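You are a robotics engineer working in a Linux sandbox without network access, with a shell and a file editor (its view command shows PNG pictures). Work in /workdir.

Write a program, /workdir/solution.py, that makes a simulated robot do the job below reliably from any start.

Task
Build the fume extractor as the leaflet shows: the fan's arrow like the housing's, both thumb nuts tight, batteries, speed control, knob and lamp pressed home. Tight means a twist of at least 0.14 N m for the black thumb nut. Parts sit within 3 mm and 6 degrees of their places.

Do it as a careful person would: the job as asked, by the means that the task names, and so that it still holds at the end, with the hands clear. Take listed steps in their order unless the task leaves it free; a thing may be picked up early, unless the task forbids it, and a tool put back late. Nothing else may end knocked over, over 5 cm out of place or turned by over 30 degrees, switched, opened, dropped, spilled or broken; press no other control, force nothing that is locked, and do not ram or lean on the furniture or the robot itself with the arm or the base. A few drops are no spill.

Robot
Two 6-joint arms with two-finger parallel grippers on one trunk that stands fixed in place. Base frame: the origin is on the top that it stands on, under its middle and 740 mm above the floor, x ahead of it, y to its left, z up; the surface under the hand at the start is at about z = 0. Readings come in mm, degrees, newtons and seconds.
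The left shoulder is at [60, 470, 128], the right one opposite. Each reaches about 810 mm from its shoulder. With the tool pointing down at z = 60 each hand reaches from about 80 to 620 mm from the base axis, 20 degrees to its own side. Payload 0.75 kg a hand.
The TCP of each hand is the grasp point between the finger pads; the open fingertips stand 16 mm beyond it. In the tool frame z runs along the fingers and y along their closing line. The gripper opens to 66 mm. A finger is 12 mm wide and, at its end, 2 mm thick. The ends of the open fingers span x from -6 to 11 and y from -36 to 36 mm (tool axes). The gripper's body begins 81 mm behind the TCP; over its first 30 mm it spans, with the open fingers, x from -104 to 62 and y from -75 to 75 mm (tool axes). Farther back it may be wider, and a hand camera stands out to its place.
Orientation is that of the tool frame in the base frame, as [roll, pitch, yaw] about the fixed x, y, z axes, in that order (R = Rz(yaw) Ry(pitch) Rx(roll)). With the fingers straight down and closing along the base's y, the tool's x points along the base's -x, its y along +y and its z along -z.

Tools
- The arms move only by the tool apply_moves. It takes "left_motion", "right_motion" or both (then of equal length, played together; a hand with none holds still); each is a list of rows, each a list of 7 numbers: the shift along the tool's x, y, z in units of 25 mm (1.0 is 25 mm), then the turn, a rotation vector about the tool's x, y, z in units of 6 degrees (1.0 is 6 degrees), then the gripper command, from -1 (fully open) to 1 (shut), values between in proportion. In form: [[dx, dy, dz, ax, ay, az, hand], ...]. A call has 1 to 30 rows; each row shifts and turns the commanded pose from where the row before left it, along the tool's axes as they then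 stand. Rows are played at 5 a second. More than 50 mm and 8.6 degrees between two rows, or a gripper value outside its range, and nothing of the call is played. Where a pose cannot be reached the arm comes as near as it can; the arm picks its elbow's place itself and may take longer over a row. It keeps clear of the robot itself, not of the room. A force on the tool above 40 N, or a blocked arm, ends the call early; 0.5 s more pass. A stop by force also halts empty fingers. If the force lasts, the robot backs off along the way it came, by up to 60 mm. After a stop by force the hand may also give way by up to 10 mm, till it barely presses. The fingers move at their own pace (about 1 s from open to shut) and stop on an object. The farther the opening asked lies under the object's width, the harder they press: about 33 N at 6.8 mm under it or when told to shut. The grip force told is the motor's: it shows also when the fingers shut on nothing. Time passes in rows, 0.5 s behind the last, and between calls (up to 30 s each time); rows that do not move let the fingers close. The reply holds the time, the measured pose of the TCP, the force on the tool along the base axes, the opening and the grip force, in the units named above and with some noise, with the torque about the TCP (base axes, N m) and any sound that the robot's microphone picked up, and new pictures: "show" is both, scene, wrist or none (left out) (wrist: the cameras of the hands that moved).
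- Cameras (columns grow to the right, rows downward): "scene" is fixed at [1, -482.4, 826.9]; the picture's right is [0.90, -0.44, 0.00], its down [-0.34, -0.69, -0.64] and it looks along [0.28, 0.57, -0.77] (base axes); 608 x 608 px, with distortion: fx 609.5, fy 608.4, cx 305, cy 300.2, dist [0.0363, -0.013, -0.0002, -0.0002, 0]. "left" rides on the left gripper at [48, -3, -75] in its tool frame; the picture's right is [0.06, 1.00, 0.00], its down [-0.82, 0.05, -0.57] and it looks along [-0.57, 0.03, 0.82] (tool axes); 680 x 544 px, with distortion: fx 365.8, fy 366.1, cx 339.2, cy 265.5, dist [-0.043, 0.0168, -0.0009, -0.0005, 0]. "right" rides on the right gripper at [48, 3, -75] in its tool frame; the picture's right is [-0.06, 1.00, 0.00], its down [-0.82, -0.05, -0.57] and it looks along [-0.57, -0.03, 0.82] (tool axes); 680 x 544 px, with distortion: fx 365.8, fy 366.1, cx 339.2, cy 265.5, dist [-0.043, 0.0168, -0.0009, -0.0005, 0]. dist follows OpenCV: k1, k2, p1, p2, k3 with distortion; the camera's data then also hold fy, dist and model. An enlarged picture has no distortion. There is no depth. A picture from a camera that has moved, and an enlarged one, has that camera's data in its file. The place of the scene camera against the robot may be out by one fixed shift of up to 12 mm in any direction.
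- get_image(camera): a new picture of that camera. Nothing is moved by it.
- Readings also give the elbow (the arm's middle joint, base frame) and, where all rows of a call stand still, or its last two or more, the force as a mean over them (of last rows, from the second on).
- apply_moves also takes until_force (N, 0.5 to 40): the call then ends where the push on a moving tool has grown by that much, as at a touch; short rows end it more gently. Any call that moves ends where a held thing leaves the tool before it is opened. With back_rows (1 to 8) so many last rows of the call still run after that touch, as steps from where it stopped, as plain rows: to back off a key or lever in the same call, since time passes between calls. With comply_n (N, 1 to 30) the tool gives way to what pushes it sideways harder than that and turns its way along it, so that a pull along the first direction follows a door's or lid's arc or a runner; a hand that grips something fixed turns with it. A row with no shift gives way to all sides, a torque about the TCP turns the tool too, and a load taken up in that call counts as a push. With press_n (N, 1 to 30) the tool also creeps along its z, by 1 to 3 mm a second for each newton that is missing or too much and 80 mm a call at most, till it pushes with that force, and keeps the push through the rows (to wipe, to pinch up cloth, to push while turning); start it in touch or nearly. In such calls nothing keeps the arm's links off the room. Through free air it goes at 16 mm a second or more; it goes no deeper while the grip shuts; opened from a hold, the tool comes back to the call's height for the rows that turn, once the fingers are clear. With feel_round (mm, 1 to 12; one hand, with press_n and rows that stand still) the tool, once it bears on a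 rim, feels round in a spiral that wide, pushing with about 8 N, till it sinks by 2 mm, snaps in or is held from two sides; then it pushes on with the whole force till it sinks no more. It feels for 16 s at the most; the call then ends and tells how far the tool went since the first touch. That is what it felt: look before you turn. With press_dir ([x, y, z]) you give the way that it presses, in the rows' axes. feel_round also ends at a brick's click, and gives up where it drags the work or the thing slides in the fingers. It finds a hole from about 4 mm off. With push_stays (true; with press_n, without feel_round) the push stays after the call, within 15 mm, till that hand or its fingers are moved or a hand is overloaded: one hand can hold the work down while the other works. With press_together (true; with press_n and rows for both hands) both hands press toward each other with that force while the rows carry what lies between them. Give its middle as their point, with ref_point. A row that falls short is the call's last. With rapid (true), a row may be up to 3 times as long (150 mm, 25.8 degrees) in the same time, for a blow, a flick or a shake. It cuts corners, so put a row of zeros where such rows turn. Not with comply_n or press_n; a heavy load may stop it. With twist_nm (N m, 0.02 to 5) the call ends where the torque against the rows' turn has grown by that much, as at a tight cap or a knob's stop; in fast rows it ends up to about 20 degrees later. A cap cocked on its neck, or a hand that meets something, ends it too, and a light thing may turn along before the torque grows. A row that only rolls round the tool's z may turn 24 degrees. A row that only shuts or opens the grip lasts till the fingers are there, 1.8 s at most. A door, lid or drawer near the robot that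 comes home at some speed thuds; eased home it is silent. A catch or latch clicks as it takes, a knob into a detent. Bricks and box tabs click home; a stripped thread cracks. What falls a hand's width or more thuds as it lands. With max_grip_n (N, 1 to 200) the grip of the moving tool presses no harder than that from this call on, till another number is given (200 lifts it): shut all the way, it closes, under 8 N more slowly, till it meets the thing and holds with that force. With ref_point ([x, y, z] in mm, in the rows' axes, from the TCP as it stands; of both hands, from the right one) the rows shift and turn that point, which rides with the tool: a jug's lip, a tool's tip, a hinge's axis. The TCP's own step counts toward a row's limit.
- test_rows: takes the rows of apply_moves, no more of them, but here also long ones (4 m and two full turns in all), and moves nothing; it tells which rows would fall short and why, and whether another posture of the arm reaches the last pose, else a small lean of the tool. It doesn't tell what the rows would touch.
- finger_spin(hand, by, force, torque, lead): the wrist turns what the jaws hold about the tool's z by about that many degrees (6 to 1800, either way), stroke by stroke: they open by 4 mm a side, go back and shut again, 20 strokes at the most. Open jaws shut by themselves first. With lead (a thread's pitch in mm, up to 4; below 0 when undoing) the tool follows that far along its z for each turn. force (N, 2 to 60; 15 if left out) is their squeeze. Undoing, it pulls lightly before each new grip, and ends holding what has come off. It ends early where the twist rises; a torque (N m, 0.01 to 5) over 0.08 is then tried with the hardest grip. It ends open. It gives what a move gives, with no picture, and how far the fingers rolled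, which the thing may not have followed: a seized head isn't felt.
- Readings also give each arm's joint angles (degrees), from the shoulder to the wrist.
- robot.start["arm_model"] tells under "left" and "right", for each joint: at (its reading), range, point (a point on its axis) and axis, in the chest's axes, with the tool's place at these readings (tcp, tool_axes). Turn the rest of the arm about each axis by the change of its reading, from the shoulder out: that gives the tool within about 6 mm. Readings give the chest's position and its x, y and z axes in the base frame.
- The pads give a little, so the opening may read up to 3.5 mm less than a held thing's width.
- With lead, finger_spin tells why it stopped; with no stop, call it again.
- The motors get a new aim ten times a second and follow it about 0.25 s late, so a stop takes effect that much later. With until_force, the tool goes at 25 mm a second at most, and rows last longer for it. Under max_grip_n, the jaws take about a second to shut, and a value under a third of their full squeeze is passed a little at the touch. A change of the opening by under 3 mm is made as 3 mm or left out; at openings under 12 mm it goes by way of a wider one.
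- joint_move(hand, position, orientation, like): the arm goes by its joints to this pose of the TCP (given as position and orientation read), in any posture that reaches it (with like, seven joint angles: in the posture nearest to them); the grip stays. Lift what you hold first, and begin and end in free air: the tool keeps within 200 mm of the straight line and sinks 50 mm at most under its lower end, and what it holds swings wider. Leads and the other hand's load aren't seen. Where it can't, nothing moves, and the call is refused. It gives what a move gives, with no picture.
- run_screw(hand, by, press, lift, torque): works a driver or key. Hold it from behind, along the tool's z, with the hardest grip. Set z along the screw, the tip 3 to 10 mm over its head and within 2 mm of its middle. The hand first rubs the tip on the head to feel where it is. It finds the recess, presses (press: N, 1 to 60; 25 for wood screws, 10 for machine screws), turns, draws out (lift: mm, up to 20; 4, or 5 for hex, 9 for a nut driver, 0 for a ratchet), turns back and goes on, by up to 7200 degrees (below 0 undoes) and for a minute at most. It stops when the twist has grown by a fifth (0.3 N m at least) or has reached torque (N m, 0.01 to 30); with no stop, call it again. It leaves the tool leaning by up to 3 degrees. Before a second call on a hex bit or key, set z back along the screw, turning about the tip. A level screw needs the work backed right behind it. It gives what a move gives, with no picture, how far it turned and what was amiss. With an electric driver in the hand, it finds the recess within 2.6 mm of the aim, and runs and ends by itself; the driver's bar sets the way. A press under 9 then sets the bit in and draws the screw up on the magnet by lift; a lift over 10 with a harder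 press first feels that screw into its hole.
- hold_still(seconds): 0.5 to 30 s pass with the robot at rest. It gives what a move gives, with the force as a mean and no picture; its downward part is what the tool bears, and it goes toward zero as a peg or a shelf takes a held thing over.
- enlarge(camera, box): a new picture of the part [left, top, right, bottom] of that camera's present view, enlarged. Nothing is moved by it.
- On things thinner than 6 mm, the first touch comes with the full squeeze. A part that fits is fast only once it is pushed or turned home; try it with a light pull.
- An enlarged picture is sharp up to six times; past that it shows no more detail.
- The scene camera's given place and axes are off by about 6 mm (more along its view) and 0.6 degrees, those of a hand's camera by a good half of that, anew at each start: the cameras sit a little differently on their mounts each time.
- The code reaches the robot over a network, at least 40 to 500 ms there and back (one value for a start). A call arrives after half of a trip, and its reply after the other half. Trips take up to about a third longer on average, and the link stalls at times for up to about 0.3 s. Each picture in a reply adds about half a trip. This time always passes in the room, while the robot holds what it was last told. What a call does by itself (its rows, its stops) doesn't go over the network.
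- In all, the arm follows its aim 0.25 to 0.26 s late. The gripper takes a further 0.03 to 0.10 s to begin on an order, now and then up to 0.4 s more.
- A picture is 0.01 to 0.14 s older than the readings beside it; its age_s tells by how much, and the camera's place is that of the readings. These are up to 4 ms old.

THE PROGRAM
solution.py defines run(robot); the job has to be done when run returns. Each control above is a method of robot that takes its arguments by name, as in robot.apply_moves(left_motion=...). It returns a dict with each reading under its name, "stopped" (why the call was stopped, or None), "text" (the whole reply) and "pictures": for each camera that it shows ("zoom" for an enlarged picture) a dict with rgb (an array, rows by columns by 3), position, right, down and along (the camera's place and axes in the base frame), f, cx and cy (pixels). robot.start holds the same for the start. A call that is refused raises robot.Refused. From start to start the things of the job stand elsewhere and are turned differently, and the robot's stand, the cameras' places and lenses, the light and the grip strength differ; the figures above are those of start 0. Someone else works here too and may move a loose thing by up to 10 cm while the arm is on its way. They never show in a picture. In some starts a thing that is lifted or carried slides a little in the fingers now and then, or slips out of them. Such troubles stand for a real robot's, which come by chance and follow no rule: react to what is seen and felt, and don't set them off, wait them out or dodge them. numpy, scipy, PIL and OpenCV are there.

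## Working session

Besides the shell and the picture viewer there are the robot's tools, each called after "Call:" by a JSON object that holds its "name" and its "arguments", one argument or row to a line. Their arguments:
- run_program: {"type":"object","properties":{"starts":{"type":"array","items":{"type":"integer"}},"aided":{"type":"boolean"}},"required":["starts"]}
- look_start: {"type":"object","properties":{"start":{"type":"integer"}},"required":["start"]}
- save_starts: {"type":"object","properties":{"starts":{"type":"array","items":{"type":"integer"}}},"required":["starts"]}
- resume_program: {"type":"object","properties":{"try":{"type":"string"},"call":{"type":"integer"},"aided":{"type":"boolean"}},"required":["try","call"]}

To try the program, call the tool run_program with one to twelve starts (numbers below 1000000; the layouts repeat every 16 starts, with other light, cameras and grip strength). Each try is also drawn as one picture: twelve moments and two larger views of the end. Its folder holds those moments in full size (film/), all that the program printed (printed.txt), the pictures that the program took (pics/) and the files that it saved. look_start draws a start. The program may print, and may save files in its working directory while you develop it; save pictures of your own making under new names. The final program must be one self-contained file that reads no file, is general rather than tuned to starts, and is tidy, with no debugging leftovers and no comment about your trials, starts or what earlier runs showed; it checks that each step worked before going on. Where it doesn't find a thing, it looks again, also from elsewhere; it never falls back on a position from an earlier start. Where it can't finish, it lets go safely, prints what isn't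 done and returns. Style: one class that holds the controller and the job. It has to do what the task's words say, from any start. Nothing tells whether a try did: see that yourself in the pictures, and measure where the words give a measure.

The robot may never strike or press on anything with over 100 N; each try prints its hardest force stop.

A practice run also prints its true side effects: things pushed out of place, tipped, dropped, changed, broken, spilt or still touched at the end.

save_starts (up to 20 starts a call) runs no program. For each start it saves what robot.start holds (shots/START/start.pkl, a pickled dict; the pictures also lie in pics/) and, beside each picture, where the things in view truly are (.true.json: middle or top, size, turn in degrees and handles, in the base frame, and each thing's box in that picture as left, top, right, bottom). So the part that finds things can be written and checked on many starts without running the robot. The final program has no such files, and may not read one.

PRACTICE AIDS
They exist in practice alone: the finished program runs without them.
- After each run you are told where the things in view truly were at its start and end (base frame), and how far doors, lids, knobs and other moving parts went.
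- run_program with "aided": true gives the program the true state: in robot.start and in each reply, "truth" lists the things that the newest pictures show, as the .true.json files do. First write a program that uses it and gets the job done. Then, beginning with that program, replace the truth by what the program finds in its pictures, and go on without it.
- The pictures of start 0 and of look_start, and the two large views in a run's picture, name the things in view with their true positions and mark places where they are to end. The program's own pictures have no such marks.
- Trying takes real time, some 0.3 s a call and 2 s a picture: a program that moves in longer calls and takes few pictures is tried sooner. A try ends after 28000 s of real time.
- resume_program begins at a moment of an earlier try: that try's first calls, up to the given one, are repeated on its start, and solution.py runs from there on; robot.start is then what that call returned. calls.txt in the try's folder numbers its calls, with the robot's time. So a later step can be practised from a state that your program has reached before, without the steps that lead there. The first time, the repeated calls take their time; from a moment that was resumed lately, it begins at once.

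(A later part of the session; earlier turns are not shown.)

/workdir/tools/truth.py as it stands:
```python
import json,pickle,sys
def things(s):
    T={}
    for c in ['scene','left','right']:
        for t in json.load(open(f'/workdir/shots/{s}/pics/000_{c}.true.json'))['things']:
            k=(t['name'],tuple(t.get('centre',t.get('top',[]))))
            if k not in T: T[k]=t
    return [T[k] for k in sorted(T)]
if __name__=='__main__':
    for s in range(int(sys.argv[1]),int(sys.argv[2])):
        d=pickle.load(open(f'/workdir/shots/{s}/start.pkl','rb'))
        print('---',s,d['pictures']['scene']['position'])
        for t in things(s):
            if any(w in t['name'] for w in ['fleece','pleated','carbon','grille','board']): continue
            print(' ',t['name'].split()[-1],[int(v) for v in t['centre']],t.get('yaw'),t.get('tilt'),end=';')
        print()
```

```bash
cd /workdir; cat > solution.py <<'EOF'
import numpy as np, pickle
from PIL import Image
def run(robot):
    def z(cam,box,name):
        r=robot.enlarge(camera=cam,box=box)
        p=r['pictures']['zoom']
        print(name,p['rgb'].shape,{k:v for k,v in p.items() if k!='rgb'})
    z('scene',[160,50,400,220],'leaf')
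    for i in range(3):
        for j in range(2):
            z('scene',[165+j*110,75+i*40,165+j*110+120,75+i*40+60],'l')
    z('scene',[235,230,345,345],'housing')
    z('scene',[90,230,235,360],'filters')
EOF
```

```text
(no output)
```

Call:
{"name": "run_program", "arguments": {
  "starts": [5],
  "aided": true
}}

```text
start 5: the program ran to its end; ended at 6 s after 9 calls; force stops 0; side effects: none; picture: runs/003_start5/film.png
truly, at the start (base frame, mm): intake grille middle [278.0, 377.0, 59.0], turned -90.0 degrees; fleece filter middle [278.0, 332.0, 59.0], turned -90.0 degrees; pleated filter middle [278.0, 284.0, 59.0], turned -90.0 degrees; carbon filter middle [278.0, 232.0, 59.0], turned -90.0 degrees; extractor fan middle [153.0, 159.0, 40.0], turned 134.0 degrees; intake grille middle [393.0, 377.0, 59.0], turned -90.0 degrees; extractor lid middle [403.0, 257.0, 30.0], turned -90.0 degrees; black thumb nut middle [203.0, -262.0, 14.0], turned 129.0 degrees; slide-in battery middle [425.0, -45.0, 18.0], turned -118.0 degrees; black thumb nut middle [280.0, -112.0, 14.0], turned 32.0 degrees; slide-in battery middle [189.0, -196.0, 17.0], turned -180.0 degrees; speed control middle [281.0, -316.0, 21.0], turned 43.0 degrees; speed knob middle [411.0, 88.0, 16.0], turned 29.0 degrees; pilot lamp middle [199.0, -122.0, 16.0], turned -147.0 degrees; blue work t-shirt middle [351.0, -477.0, 44.0], its own corners (two of the hem, then the upper outer ends) [[342.0, -383.0, 3.0], [370.0, -488.0, 2.0], [221.0, -396.0, 12.0], [410.0, -408.0, 1.0]], the middle of its top edge [318.0, -587.0, 5.0], 12% lying open; extractor housing middle [306.0, 22.0, 67.0], turned -90.0 degrees
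truly, at the end (base frame, mm): intake grille middle [278.0, 377.0, 59.0], turned -90.0 degrees; fleece filter middle [278.0, 332.0, 59.0], turned -90.0 degrees; pleated filter middle [278.0, 284.0, 59.0], turned -90.0 degrees; carbon filter middle [278.0, 232.0, 59.0], turned -90.0 degrees; extractor fan middle [153.0, 159.0, 40.0], turned 134.0 degrees; intake grille middle [393.0, 377.0, 59.0], turned -90.0 degrees; extractor lid middle [403.0, 257.0, 30.0], turned -90.0 degrees; black thumb nut middle [203.0, -262.0, 14.0], turned 129.0 degrees; slide-in battery middle [425.0, -45.0, 18.0], turned -118.0 degrees; black thumb nut middle [280.0, -112.0, 14.0], turned 32.0 degrees; slide-in battery middle [189.0, -196.0, 17.0], turned -180.0 degrees; speed control middle [281.0, -316.0, 21.0], turned 43.0 degrees; speed knob middle [411.0, 88.0, 16.0], turned 29.0 degrees; pilot lamp middle [199.0, -122.0, 16.0], turned -147.0 degrees; blue work t-shirt middle [351.0, -477.0, 44.0], its own corners (two of the hem, then the upper outer ends) [[342.0, -383.0, 3.0], [370.0, -488.0, 2.0], [221.0, -396.0, 12.0], [410.0, -408.0, 1.0]], the middle of its top edge [318.0, -587.0, 5.0], 12% lying open; extractor housing middle [306.0, 22.0, 67.0], turned -90.0 degrees
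leaf (608, 608, 3) {'position': array([  44.2,    9.9, 1100. ]), 'right': array([-0.0827, -0.9966,  0.    ]), 'down': array([-0.9719,  0.0806, -0.221 ]), 'along': array([ 0.2203, -0.0183, -0.9753]), 'f': 1313.4, 'cx': 366.9, 'cy': 721.5, 'age_s': 0.101}
l (608, 608, 3) {'position': array([  44.2,    9.9, 1100. ]), 'right': array([-0.0827, -0.9966,  0.    ]), 'down': array([-0.9719,  0.0806, -0.221 ]), 'along': array([ 0.2203, -0.0183, -0.9753]), 'f': 2634.9, 'cx': 708.9, 'cy': 1294.1, 'age_s': 0.087}
l (608, 608, 3) {'position': array([  44.2,    9.9, 1100. ]), 'right': array([-0.0827, -0.9966,  0.    ]), 'down': array([-0.9719,  0.0806, -0.221 ]), 'along': array([ 0.2203, -0.0183, -0.9753]), 'f': 2631.4, 'cx': 151.9, 'cy': 1293.6, 'age_s': 0.072}
l (608, 608, 3) {'position': array([  44.2,    9.9, 1100. ]), 'right': array([-0.0827, -0.9966,  0.    ]), 'down': array([-0.9719,  0.0806, -0.221 ]), 'along': array([ 0.2203, -0.0183, -0.9753]), 'f': 2631.4, 'cx': 709.3, 'cy': 1091.5, 'age_s': 0.068}
l (608, 608, 3) {'position': array([  44.2,    9.9, 1100. ]), 'right': array([-0.0827, -0.9966,  0.    ]), 'down': array([-0.9719,  0.0806, -0.221 ]), 'along': array([ 0.2203, -0.0183, -0.9753]), 'f': 2626.0, 'cx': 152.0, 'cy': 1090.5, 'age_s': 0.073}
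l (608, 608, 3) {'position': array([  44.2,    9.9, 1100. ]), 'right': array([-0.0827, -0.9966,  0.    ]), 'down': array([-0.9719,  0.0806, -0.221 ]), 'along': array([ 0.2203, -0.0183, -0.9753]), 'f': 2627.8, 'cx': 709.1, 'cy': 888.6, 'age_s': 0.099}
l (608, 608, 3) {'position': array([  44.2,    9.9, 1100. ]), 'right': array([-0.0827, -0.9966,  0.    ]), 'down': array([-0.9719,  0.0806, -0.221 ]), 'along': array([ 0.2203, -0.0183, -0.9753]), 'f': 2624.2, 'cx': 151.9, 'cy': 888.3, 'age_s': 0.084}
housing (608, 608, 3) {'position': array([  44.2,    9.9, 1100. ]), 'right': array([-0.0827, -0.9966,  0.    ]), 'down': array([-0.9719,  0.0806, -0.221 ]), 'along': array([ 0.2203, -0.0183, -0.9753]), 'f': 2731.3, 'cx': 383.0, 'cy': 371.0, 'age_s': 0.06}
filters (608, 608, 3) {'position': array([  44.2,    9.9, 1100. ]), 'right': array([-0.0827, -0.9966,  0.    ]), 'down': array([-0.9719,  0.0806, -0.221 ]), 'along': array([ 0.2203, -0.0183, -0.9753]), 'f': 2185.6, 'cx': 903.5, 'cy': 325.8, 'age_s': 0.055}
```

```bash
cd /workdir; ls runs/003_start5 runs/003_start5/pics; cat runs/003_start5/calls.txt; python3 -c "
from PIL import Image
import glob
f=sorted(glob.glob('runs/003_start5/pics/*zoom*.png'))
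print(f)
M=Image.new('RGB',(608*3,608*3))
for i,n in enumerate(f[:9]): M.paste(Image.open(n),(608*(i%3),608*(i//3)))
M.save('pics/m.png')"
```

```text
runs/003_start5:
calls.txt
film
film.png
pics
printed.txt
solution.py

runs/003_start5/pics:
000_left.json
000_left.png
000_right.json
000_right.png
000_scene.json
000_scene.png
001_zoom.json
001_zoom.png
002_zoom.json
002_zoom.png
003_zoom.json
003_zoom.png
004_zoom.json
004_zoom.png
005_zoom.json
005_zoom.png
006_zoom.json
006_zoom.png
007_zoom.json
007_zoom.png
008_zoom.json
008_zoom.png
009_zoom.json
009_zoom.png
1 0.3 s enlarge
2 0.9 s enlarge
3 1.6 s enlarge
4 2.2 s enlarge
5 2.9 s enlarge
6 3.6 s enlarge
7 4.2 s enlarge
8 4.9 s enlarge
9 5.5 s enlarge
['runs/003_start5/pics/001_zoom.png', 'runs/003_start5/pics/002_zoom.png', 'runs/003_start5/pics/003_zoom.png', 'runs/003_start5/pics/004_zoom.png', 'runs/003_start5/pics/005_zoom.png', 'runs/003_start5/pics/006_zoom.png', 'runs/003_start5/pics/007_zoom.png', 'runs/003_start5/pics/008_zoom.png', 'runs/003_start5/pics/009_zoom.png']
```

View /workdir/pics/m.png

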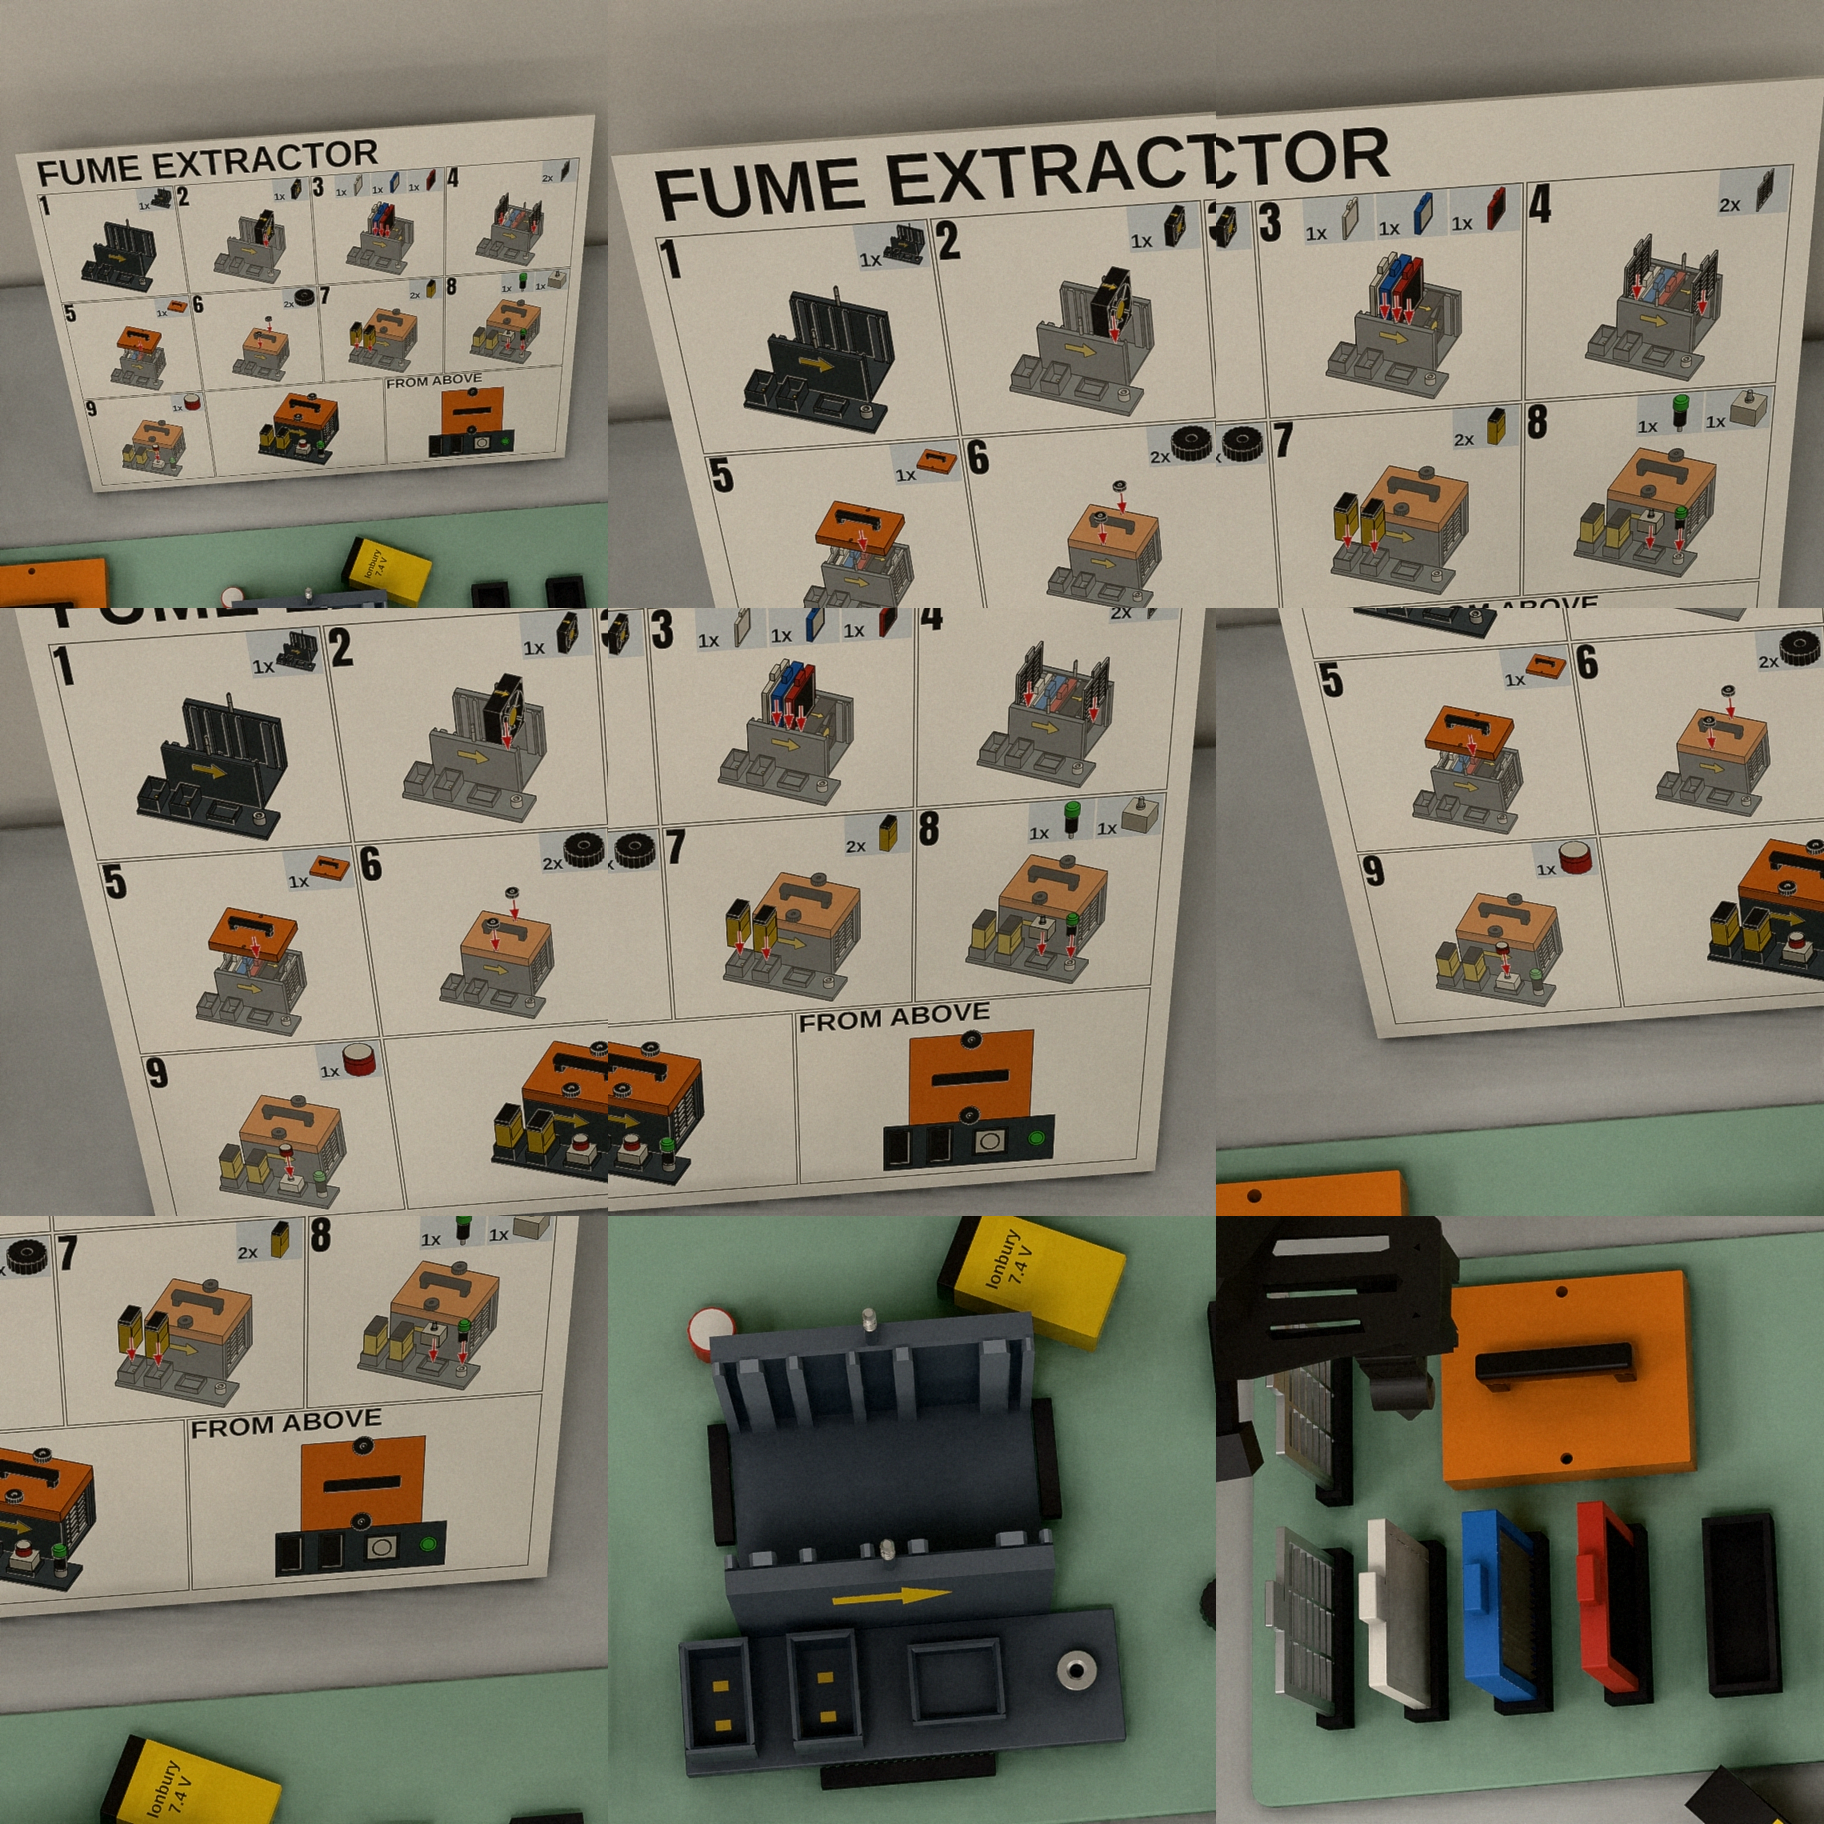

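```bash
cd /workdir
cat > tools/base.py <<'EOF'
import numpy as np, pickle, time
from scipy.spatial.transform import Rotation as Rot
def rpy(o): return Rot.from_euler('xyz',o,degrees=True).as_matrix()
def T_(R,p):
    T=np.eye(4);T[:3,:3]=R;T[:3,3]=p;return T
def rv(v): return Rot.from_rotvec(np.radians(v)).as_matrix()
def lg(R): return np.degrees(Rot.from_matrix(R).as_rotvec())
DOWN=np.diag([-1.,1,-1])
def ori(yaw=0,pitch=0,roll=0): return rv([0,0,yaw])@DOWN@rv([0,pitch,0])@rv([roll,0,0])
class B:
    def __init__(s,robot):
        s.r=robot;s.last=robot.start;s.log=[]
        s.cmd={h:s.pose(h) for h in('left','right')};s.g={'left':-1,'right':-1}
    def pose(s,h): return T_(rpy(s.last[h+'_orientation']),s.last[h+'_position'])
    def rec(s,tag,r):
        if 'left_position' in r: s.last=r
        s.log.append((tag,{k:(v if k!='pictures' else {c:{a:b for a,b in p.items()} for c,p in v.items()}) for k,v in r.items()},{h:s.cmd[h].copy() for h in s.cmd}))
        return r
    def go(s,h,p,R=None,g=None,step=30,tag='go',extra=1,**k):
        A=s.cmd[h];R=A[:3,:3] if R is None else R
        g=s.g[h] if g is None else g
        w=lg(A[:3,:3].T@R);d=np.array(p,float)-A[:3,3]
        n=int(max(1,np.ceil(np.linalg.norm(d)/step),np.ceil(np.linalg.norm(w)/7)))
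        rows=[];Rc=A[:3,:3]
        for i in range(n):
            rows.append([*map(float,Rc.T@d/n/25),*map(float,w/n/6),float(g)]);Rc=Rc@rv(w/n)
        rows+=[[0,0,0,0,0,0,float(g)]]*extra
        s.cmd[h]=T_(R,p);s.g[h]=g
        while rows:
            r=s.r.apply_moves(**{h+'_motion':rows[:30]},**k);rows=rows[30:]
        s.rec(tag,r)
        return r
    def err(s,h):
        P=s.pose(h);C=s.cmd[h]
        return np.round(P[:3,3]-C[:3,3],1),np.round(lg(P[:3,:3]@C[:3,:3].T),1)
    def pic(s,c,tag='pic'): return s.rec(tag,s.r.get_image(camera=c))
    def zoom(s,c,box,tag='zoom'): return s.rec(tag,s.r.enlarge(camera=c,box=box))
    def save(s,n='log.pkl'): pickle.dump(s.log,open(n,'wb'))
EOF
cat tools/base.py > solution.py; cat >> solution.py <<'EOF'
def run(robot):
    b=B(robot);h='right'
    t=time.time()
    def rep(tag): print(tag,b.last['clock'],b.err(h),b.last[h+'_force'],b.last['stopped'],round(time.time()-t,1))
    for i in range(2):
        b.go(h,b.cmd[h][:3,3]);rep('zero')
    b.go(h,[300,-200,220],ori());rep('mv')
    print(b.last['text'])
    for i in range(2):
        b.go(h,b.cmd[h][:3,3]);rep('zero')
    for ax in range(3):
        for sg in (1,-1):
            for i in range(5):
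                p=b.cmd[h][:3,3].copy();p[ax]+=sg*1.0
                b.go(h,p,extra=0);print('ax',ax,sg,b.last[h+'_position'],b.last[h+'_orientation'],b.last[h+'_force'])
    for p in ([300,-200,160],[300,-200,220],[360,-200,220],[300,-200,220],[300,-140,220],[300,-200,220]):
        b.go(h,p);rep(str(p))
    b.go(h,[300,22,200]);rep('over')
    r=b.pic(h);print(r.keys());print(r['text'])
    b.go(h,[300,22,200],g=0);rep('g0');print(b.last[h+'_gripper_width']);b.pic(h)
    b.go(h,[300,22,200],g=1);rep('g1');print(b.last[h+'_gripper_width']);b.pic(h)
    b.zoom(h,[240,150,440,310])
    b.pic('scene')
    b.save()
EOF
```

```text
(no output)
```

Call:
{"name": "run_program", "arguments": {
  "starts": [5]
}}

```text
start 5: the program ran to its end; ended at 62 s after 49 calls; force stops 0; side effects: none; picture: runs/004_start5/film.png
truly, at the start (base frame, mm): intake grille middle [278.0, 377.0, 59.0], turned -90.0 degrees; fleece filter middle [278.0, 332.0, 59.0], turned -90.0 degrees; pleated filter middle [278.0, 284.0, 59.0], turned -90.0 degrees; carbon filter middle [278.0, 232.0, 59.0], turned -90.0 degrees; extractor fan middle [153.0, 159.0, 40.0], turned 134.0 degrees; intake grille middle [393.0, 377.0, 59.0], turned -90.0 degrees; extractor lid middle [403.0, 257.0, 30.0], turned -90.0 degrees; black thumb nut middle [203.0, -262.0, 14.0], turned 129.0 degrees; slide-in battery middle [425.0, -45.0, 18.0], turned -118.0 degrees; black thumb nut middle [280.0, -112.0, 14.0], turned 32.0 degrees; slide-in battery middle [189.0, -196.0, 17.0], turned -180.0 degrees; speed control middle [281.0, -316.0, 21.0], turned 43.0 degrees; speed knob middle [411.0, 88.0, 16.0], turned 29.0 degrees; pilot lamp middle [199.0, -122.0, 16.0], turned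 -147.0 degrees; blue work t-shirt middle [351.0, -477.0, 44.0], its own corners (two of the hem, then the upper outer ends) [[342.0, -383.0, 3.0], [370.0, -488.0, 2.0], [221.0, -396.0, 12.0], [410.0, -408.0, 1.0]], the middle of its top edge [318.0, -587.0, 5.0], 12% lying open; extractor housing middle [306.0, 22.0, 67.0], turned -90.0 degrees
truly, at the end (base frame, mm): intake grille middle [278.0, 377.0, 59.0], turned -90.0 degrees; fleece filter middle [278.0, 332.0, 59.0], turned -90.0 degrees; pleated filter middle [278.0, 284.0, 59.0], turned -90.0 degrees; carbon filter middle [278.0, 232.0, 59.0], turned -90.0 degrees; extractor fan middle [153.0, 159.0, 40.0], turned 134.0 degrees; intake grille middle [393.0, 377.0, 59.0], turned -90.0 degrees; extractor lid middle [403.0, 257.0, 30.0], turned -90.0 degrees; slide-in battery middle [425.0, -45.0, 18.0], turned -118.0 degrees; black thumb nut middle [280.0, -112.0, 14.0], turned 32.0 degrees; slide-in battery middle [189.0, -196.0, 17.0], turned -180.0 degrees; speed knob middle [411.0, 88.0, 16.0], turned 29.0 degrees; pilot lamp middle [199.0, -122.0, 16.0], turned -147.0 degrees; extractor housing middle [306.0, 22.0, 67.0], turned -90.0 degrees; extractor work board middle [338.0, 32.0, 13.0], turned -90.0 degrees; leaflet middle [621.0, -4.0, 133.0], turned -90.0 degrees
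 -1 [301.5, -201.1, 217.0] [-179.2, 0.2, -179.9] [1.5, -0.5, -1.1]
ax 0 -1 [301.4, -201.1, 217.0] [-179.2, 0.2, -179.9] [0.8, 0.3, -1.0]
ax 1 1 [301.4, -201.1, 217.1] [-179.2, 0.2, -179.9] [1.7, -0.9, 0.3]
ax 1 1 [301.4, -201.1, 217.1] [-179.3, 0.2, -179.9] [-0.1, -0.2, -0.4]
ax 1 1 [300.8, -200.1, 217.1] [-179.3, 0.2, 179.9] [-2.0, -4.5, -2.5]
ax 1 1 [300.8, -200.0, 217.2] [-179.3, 0.2, 179.9] [-2.0, -4.5, -1.3]
ax 1 1 [300.4, -199.7, 218.2] [-179.3, 0.2, 179.9] [-4.8, -7.2, -4.4]
ax 1 -1 [300.6, -199.4, 217.9] [-179.3, 0.2, 179.9] [-2.5, -4.2, -2.0]
ax 1 -1 [301.0, -198.9, 217.9] [-179.3, 0.3, 179.9] [-1.1, -0.9, 0.6]
ax 1 -1 [301.0, -198.8, 217.9] [-179.4, 0.3, 179.9] [2.3, 1.7, 1.5]
ax 1 -1 [301.0, -198.7, 217.8] [-179.4, 0.3, 179.9] [4.0, 4.2, 2.9]
ax 1 -1 [300.6, -199.1, 217.0] [-179.3, 0.2, 179.9] [4.6, 6.7, 2.9]
ax 2 1 [300.3, -199.6, 216.9] [-179.2, 0.1, 179.9] [0.3, 1.8, -0.6]
ax 2 1 [299.9, -200.3, 216.9] [-179.0, 0.0, 179.9] [-0.2, -0.2, -2.6]
ax 2 1 [299.6, -201.0, 217.3] [-178.9, -0.1, 179.9] [-1.8, -2.1, -4.8]
ax 2 1 [299.5, -201.1, 217.6] [-178.8, -0.2, 179.9] [-1.6, -1.3, -5.2]
ax 2 1 [298.9, -201.4, 217.8] [-178.7, -0.3, 179.9] [-1.7, -1.1, -4.6]
ax 2 -1 [299.0, -201.3, 218.1] [-178.7, -0.2, 179.9] [-2.1, -2.3, -5.3]
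ax 2 -1 [299.5, -200.7, 218.2] [-178.9, -0.1, 179.9] [0.6, 1.0, -1.3]
ax 2 -1 [300.0, -200.2, 218.3] [-179.1, 0.1, 179.9] [1.7, 2.4, 1.7]
ax 2 -1 [300.5, -199.9, 218.3] [-179.2, 0.2, 179.9] [2.5, 3.3, 1.6]
ax 2 -1 [300.9, -199.5, 218.3] [-179.4, 0.3, 179.9] [3.1, 3.4, 2.8]
[300, -200, 160] 44.3 (array([ 0.3, -0.4,  0.7]), array([-0.2, -0.7, -0. ])) [0.0, 2.0, 3.0] None 51.0
[300, -200, 220] 45.9 (array([ -0.8,  -1.6, -10.7]), array([-1.5,  0.4, -0.1])) [-0.2, 0.7, -4.9] None 52.8
[360, -200, 220] 47.4 (array([-5.6, -4.5, -3.1]), array([-0.7, -0.2, -0. ])) [-8.0, -6.5, -4.9] None 54.8
[300, -200, 220] 49.0 (array([ 4.2, -3.5, -4.4]), array([-1. , -0. ,  0.1])) [8.0, 7.3, 3.2] None 56.4
[300, -140, 220] 50.5 (array([ 0.5, -5.4, -2.3]), array([-0.8, -0.2,  0.1])) [-4.9, -9.4, -5.7] None 57.7
[300, -200, 220] 52.0 (array([-0.2,  3. , -5.5]), array([-1.,  0., -0.])) [5.7, 8.6, 2.2] None 59.0
over 54.6 (array([ 1.9, -8.5, -6.5]), array([-1.1, -0.3,  0.1])) [-4.6, -11.5, -2.7] None 61.7
dict_keys(['stopped', 'text', 'taken', 'pictures'])
taken
g0 57.0 (array([ 2.1, -7.8, -6. ]), array([-1.1, -0.3,  0.1])) [-2.9, -5.0, 0.2] None 64.3
32.9
g1 59.4 (array([ 2. , -7.6, -6.3]), array([-1.2, -0.3,  0.1])) [-1.4, -4.1, -0.1] None 67.0
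0.0
```

```bash
cd /workdir; head -42 runs/004_start5/printed.txt; ls runs/004_start5 runs/004_start5/pics | tr '\n' ' '; cat > tools/mont.py <<'EOF'
import sys
from PIL import Image
def mont(files,cols,out='/workdir/pics/m.png',scale=1.0):
    ims=[Image.open(f).convert('RGB') if isinstance(f,str) else Image.fromarray(f) for f in files]
    ims=[i.resize((int(i.width*scale),int(i.height*scale)),Image.LANCZOS) if scale!=1 else i for i in ims]
    w=max(i.width for i in ims);h=max(i.height for i in ims)
    M=Image.new('RGB',(w*cols,h*((len(ims)+cols-1)//cols)))
    for k,i in enumerate(ims): M.paste(i,(w*(k%cols),h*(k//cols)))
    M.save(out)
if __name__=='__main__':
    mont(sys.argv[3:],int(sys.argv[1]),scale=float(sys.argv[2]))
EOF
python3 tools/mont.py 3 1 $(ls runs/004_start5/pics/*.png | tail -5)
```

```text
zero 1.2 (array([0., 0., 0.]), array([0., 0., 0.])) [0.6, -0.5, 0.6] None 1.6
zero 2.5 (array([-0.1, -0.1,  0. ]), array([0., 0., 0.])) [0.6, -0.6, 0.0] None 3.3
mv 5.7 (array([-1.3, -2.9, -3.7]), array([-0.7, -0.1,  0.1])) [-5.2, -7.1, -4.2] None 7.2
clock: 5.7
left_position: [309.0, 283.5, 309.4]
left_orientation: [179.3, -0.7, 179.9]
left_force: [0.7, 0.0, 1.1]
left_torque: [0.01, 0.1, -0.07]
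left_gripper_width: 65.9
left_gripper_force: 0.0
left_joint angles: [36.9, -6.7, 0.0, 81.9, -0.1, 105.7, 36.7]
left_elbow: [78.9, 454.9, 432.9]
right_position: [298.7, -202.9, 216.3]
right_orientation: [-179.3, 0.1, -179.9]
right_force: [-5.2, -7.1, -4.2]
right_torque: [0.03, 0.03, 0.13]
right_gripper_width: 65.9
right_gripper_force: 0.1
right_joint angles: [48.6, 0.1, 0.0, 92.2, -0.5, 88.2, 48.4]
right_elbow: [99.9, -425.0, 427.9]
right joints allow a turn about the tool's z of: [120.0, -220.0]
chest position: [0.0, -0.0, 128.1]
chest axes: [[1.0, 0.0, 0.0], [0.0, 1.0, 0.0], [0.0, 0.0, 1.0]]
zero 7.0 (array([-1.2, -2.7, -3.6]), array([-0.7, -0.1,  0.1])) [-5.6, -6.2, -3.9] None 9.1
zero 8.4 (array([-1.1, -2.6, -3.4]), array([-0.7, -0.2,  0.1])) [-3.4, -6.0, -2.9] None 10.7
ax 0 1 [299.0, -202.4, 216.3] [-179.3, 0.1, -179.9] [-4.0, -5.4, -2.5]
ax 0 1 [299.5, -201.4, 216.3] [-179.3, 0.2, -179.9] [-6.2, -6.6, -5.7]
ax 0 1 [300.0, -201.0, 216.6] [-179.3, 0.2, -179.9] [-6.7, -7.3, -5.1]
ax 0 1 [300.2, -201.0, 216.7] [-179.3, 0.2, -179.9] [-6.1, -5.3, -4.0]
ax 0 1 [301.2, -201.0, 216.6] [-179.3, 0.2, -179.9] [-6.7, -6.0, -4.6]
ax 0 -1 [301.6, -200.9, 216.6] [-179.3, 0.2, -179.9] [-4.9, -3.8, -2.6]
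ax 0 -1 [301.4, -201.2, 216.8] [-179.2, 0.1, -179.9] [-3.4, -3.6, -3.2]
ax 0 -1 [301.4, -201.2, 216.9] [-179.2, 0.1, -179.9] [-2.4, -1.8, -2.7]
ax 0 -1 [301.5, -201.1, 217.0] [-179.2, 0.2, -179.9] [1.5, -0.5, -1.1]
ax 0 -1 [301.4, -201.1, 217.0] [-179.2, 0.2, -179.9] [0.8, 0.3, -1.0]
ax 1 1 [301.4, -201.1, 217.1] [-179.2, 0.2, -179.9] [1.7, -0.9, 0.3]
ax 1 1 [301.4, -201.1, 217.1] [-179.3, 0.2, -179.9] [-0.1, -0.2, -0.4]
ax 1 1 [300.8, -200.1, 217.1] [-179.3, 0.2, 179.9] [-2.0, -4.5, -2.5]
ax 1 1 [300.8, -200.0, 217.2] [-179.3, 0.2, 179.9] [-2.0, -4.5, -1.3]
ax 1 1 [300.4, -199.7, 218.2] [-179.3, 0.2, 179.9] [-4.8, -7.2, -4.4]
ax 1 -1 [300.6, -199.4, 217.9] [-179.3, 0.2, 179.9] [-2.5, -4.2, -2.0]
ax 1 -1 [301.0, -198.9, 217.9] [-179.3, 0.3, 179.9] [-1.1, -0.9, 0.6]
runs/004_start5: calls.txt film film.png log.pkl pics printed.txt solution.py  runs/004_start5/pics: 000_left.json 000_left.png 000_right.json 000_right.png 000_scene.json 000_scene.png 052_right.json 052_right.png 054_right.json 054_right.png 057_right.json 057_right.png 058_zoom.json 058_zoom.png 059_scene.json 059_scene.png 
```

View /workdir/pics/m.png

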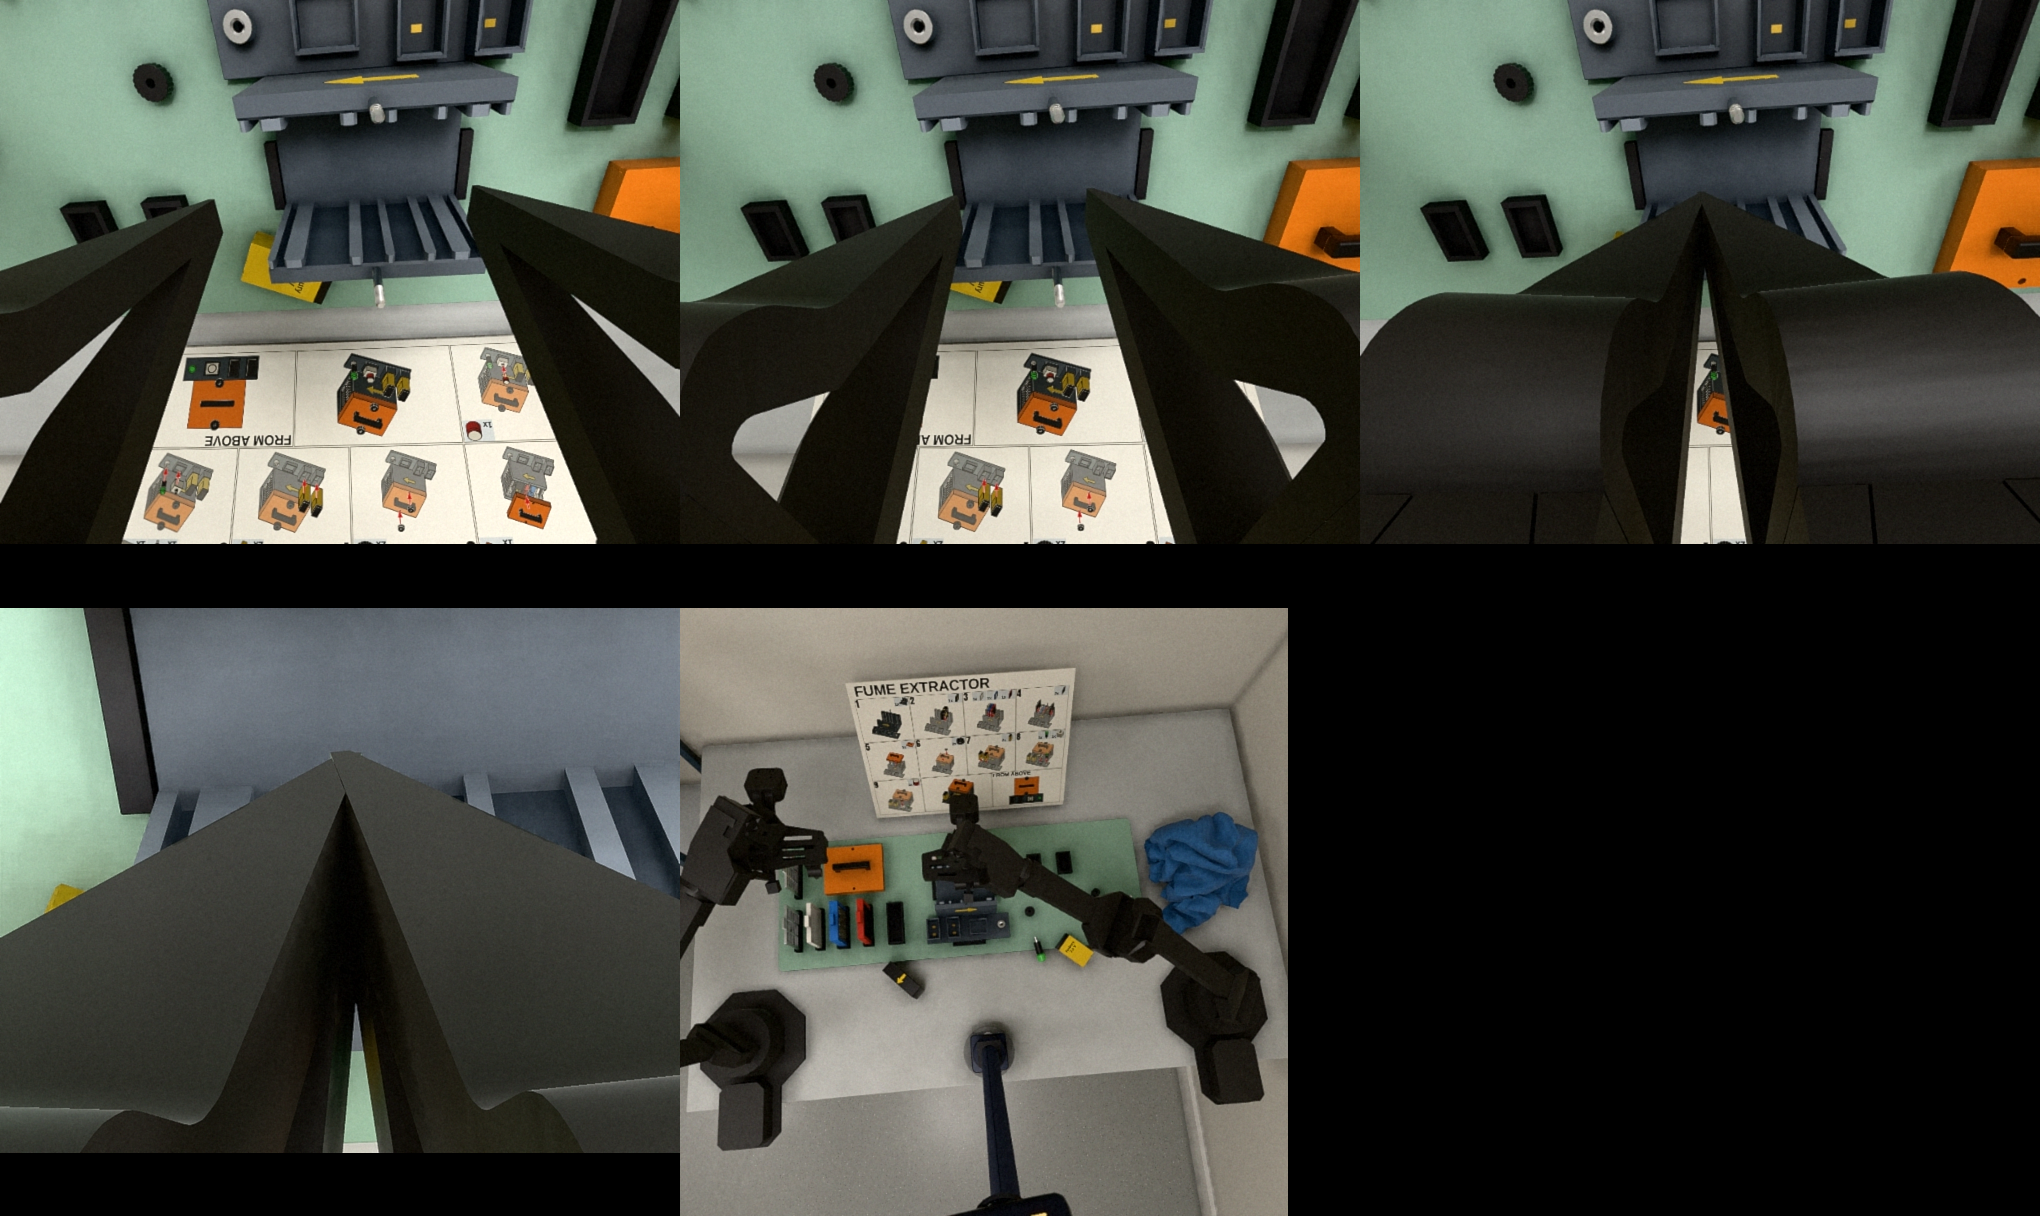

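```bash
cd /workdir; cat > tools/kin.py <<'EOF'
import numpy as np
from base import *
class Kin:
    def __init__(s,m,chest=(0,0,128.)):
        k=[0,1,3,4,5,6]
        s.at=np.array(m['at'])[k];s.pt=np.array(m['point'])[k]+chest;s.ax=np.array(m['axis'])[k]
        s.ax/=np.linalg.norm(s.ax,axis=1)[:,None]
        s.rng=np.array(m['range'])[k]
        U,_,V=np.linalg.svd(np.array(m['tool_axes']).T)
        s.T0=T_(U@V,np.array(m['tcp'])+chest)
    def fk(s,q,jac=False):
        T=np.eye(4);P=[];A=[]
        for i in range(6):
            P.append(T[:3,:3]@s.pt[i]+T[:3,3]);A.append(T[:3,:3]@s.ax[i])
            R=rv(s.ax[i]*(q[i]-s.at[i]));T=T@T_(R,s.pt[i]-R@s.pt[i])
        T=T@s.T0
        if not jac: return T
        A=np.array(A);P=np.array(P)
        return T,np.vstack([np.cross(A,T[:3,3]-P).T*np.pi/180,A.T]),P,A
    def ik(s,T,q):
        q=np.array(q,float)
        for _ in range(40):
            F,J,_,_=s.fk(q,True)
            e=np.r_[T[:3,3]-F[:3,3],lg(T[:3,:3]@F[:3,:3].T)]
            if np.abs(e).max()<1e-4: break
            d=np.linalg.solve(J.T@J+1e-4*np.eye(6),J.T@e);q+=d*min(1,20/np.abs(d).max())
        return q
def Q(r,h): return np.array(r[h+'_joint angles'])[[0,1,3,4,5,6]]
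def P_(r,h): return T_(rpy(r[h+'_orientation']),r[h+'_position'])
EOF
cd tools; python3 -c "
from kin import *
np.set_printoptions(precision=2,suppress=True,linewidth=200)
st=pickle.load(open('../shots/5/start.pkl','rb'));h='right'
K=Kin(st['arm_model'][h]);print(K.at);print(K.pt);print(K.ax);print(K.T0)
T,J,P,A=K.fk(np.zeros(6),True);print(P,A,T)
L=pickle.load(open('../runs/004_start5/log.pkl','rb'))
for tag,r,c in L:
    if h+'_position' not in r: continue
    q=Q(r,h);qr=K.ik(P_(r,h),q);qc=K.ik(c[h],q)
    print(np.abs(qr-q).max().round(2),qr,'  ',qc-qr)
" | awk 'NR<30 || NR%2==0 || NR>70'
```

```text
[ 0.08 -3.69 99.29 -0.13 85.54 -0.28]
[[  60.  -470.    80. ]
 [  60.  -470.   128. ]
 [ 100.1 -469.9  431.2]
 [ 299.1 -469.7  411.7]
 [ 398.7 -469.5  402. ]
 [ 396.6 -469.8  297.3]]
[[ 0.    0.    1.  ]
 [-0.    1.    0.  ]
 [-0.    1.    0.  ]
 [ 1.    0.   -0.1 ]
 [-0.    1.   -0.  ]
 [-0.02 -0.   -1.  ]]
[[  -1.     -0.01   -0.02  394.8 ]
 [  -0.01    1.     -0.   -470.  ]
 [   0.02   -0.     -1.    202.3 ]
 [   0.      0.      0.      1.  ]]
[[  60.   -470.     80.  ]
 [  60.   -470.    128.  ]
 [ 119.53 -469.96  427.99]
 [ 119.52 -470.02  627.94]
 [ 119.45 -469.95  728.02]
 [ 119.47 -469.99  832.74]] [[ 0.  0.  1.]
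 [ 0.  1.  0.]
 [ 0.  1.  0.]
 [-0.  0.  1.]
 [ 0.  1. -0.]
 [-0.  0.  1.]] [[   1.     -0.     -0.    119.38]
 [   0.      1.      0.   -469.97]
 [   0.     -0.      1.    927.75]
0.05 [ 0.06 -3.68 99.28 -0.1  85.55 -0.28]    [0. 0. 0. 0. 0. 0.]
0.09 [48.51  0.11 92.17 -0.51 88.22 48.38]    [-0.15  0.25 -1.01  0.54  0.3  -0.07]
0.07 [48.56  0.13 92.09 -0.58 88.21 48.43]    [-0.2   0.23 -0.93  0.61  0.31 -0.12]
0.08 [48.61  0.38 91.85 -0.58 88.21 48.48]    [-0.49  0.23 -0.99  0.61  0.37 -0.41]
0.04 [48.57  0.52 91.6  -0.58 88.31 48.44]    [-0.68  0.35 -1.05  0.61  0.32 -0.6 ]
0.09 [48.42  0.71 91.39 -0.58 88.33 48.29]    [-0.53  0.16 -0.84  0.61  0.3  -0.45]
0.07 [48.4   0.73 91.3  -0.57 88.53 48.27]    [-0.28 -0.12 -0.45  0.61  0.04 -0.2 ]
0.06 [48.46  0.7  91.32 -0.65 88.48 48.33]    [-0.09 -0.35 -0.16  0.68  0.04 -0.02]
0.09 [48.42  0.65 91.36 -0.58 88.41 48.29]    [ 0.15 -0.01 -0.54  0.62  0.16  0.23]
0.05 [48.6   0.73 91.24 -0.58 88.45 48.67]    [ 0.17  0.19 -0.77  0.61  0.19  0.05]
0.06 [48.69  0.79 91.04 -0.58 88.6  48.76]    [ 0.09  0.14 -0.57  0.61  0.04 -0.03]
0.08 [48.71  0.83 90.99 -0.59 88.47 48.78]    [-0.14 -0.19 -0.17  0.62  0.11 -0.26]
0.09 [48.72  0.84 91.15 -0.58 88.44 48.79]    [-0.36 -0.48  0.01  0.61  0.08 -0.48]
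0.07 [48.71  0.82 91.2  -0.62 88.77 48.77]    [-0.34 -0.47 -0.41  0.66  0.13 -0.46]
0.09 [48.66  0.84 91.05 -0.61 89.19 48.72]    [-0.3  -0.49 -0.63  0.64  0.09 -0.41]
0.1 [48.73  0.79 91.01 -0.67 89.35 48.8 ]    [-0.37 -0.45 -0.59  0.71 -0.07 -0.49]
0.08 [48.71  0.74 91.03 -0.63 88.88 48.78]    [-0.35 -0.39 -0.24  0.67  0.02 -0.47]
0.08 [48.65  0.72 91.05 -0.59 88.52 48.72]    [-0.29 -0.36  0.11  0.62 -0.   -0.41]
0.05 [48.67  1.04 92.4  -0.65 88.   48.74]    [-0.31 -0.68 -1.24  0.69  0.52 -0.44]
0.04 [47.87  0.92 91.33 -0.64 88.53 47.74]    [ 0.49 -0.56 -0.17  0.67 -0.01  0.57]
0.08 [53.77  9.03 80.51 -0.6  91.02 53.62]    [ 0.19  0.45 -1.06  0.64  0.08  0.3 ]
0.06 [49.06  1.29 91.08 -0.62 88.42 49.03]    [-0.7  -0.94  0.08  0.66  0.1  -0.72]
0.05 [ 63.7   49.55  17.74  -0.78 113.59  63.24]    [ 0.3   3.97 -8.82  0.83  3.99  0.72]
0.45 [ 63.71  51.66  13.45  -0.8  115.76  63.22]    [ 0.28 -0.45  0.13  0.84 -0.54  0.74]
0.13 [ 63.75  52.24  12.38  -0.85 116.33  63.23]    [ 0.25 -0.99  1.13  0.89 -1.08  0.73]
```

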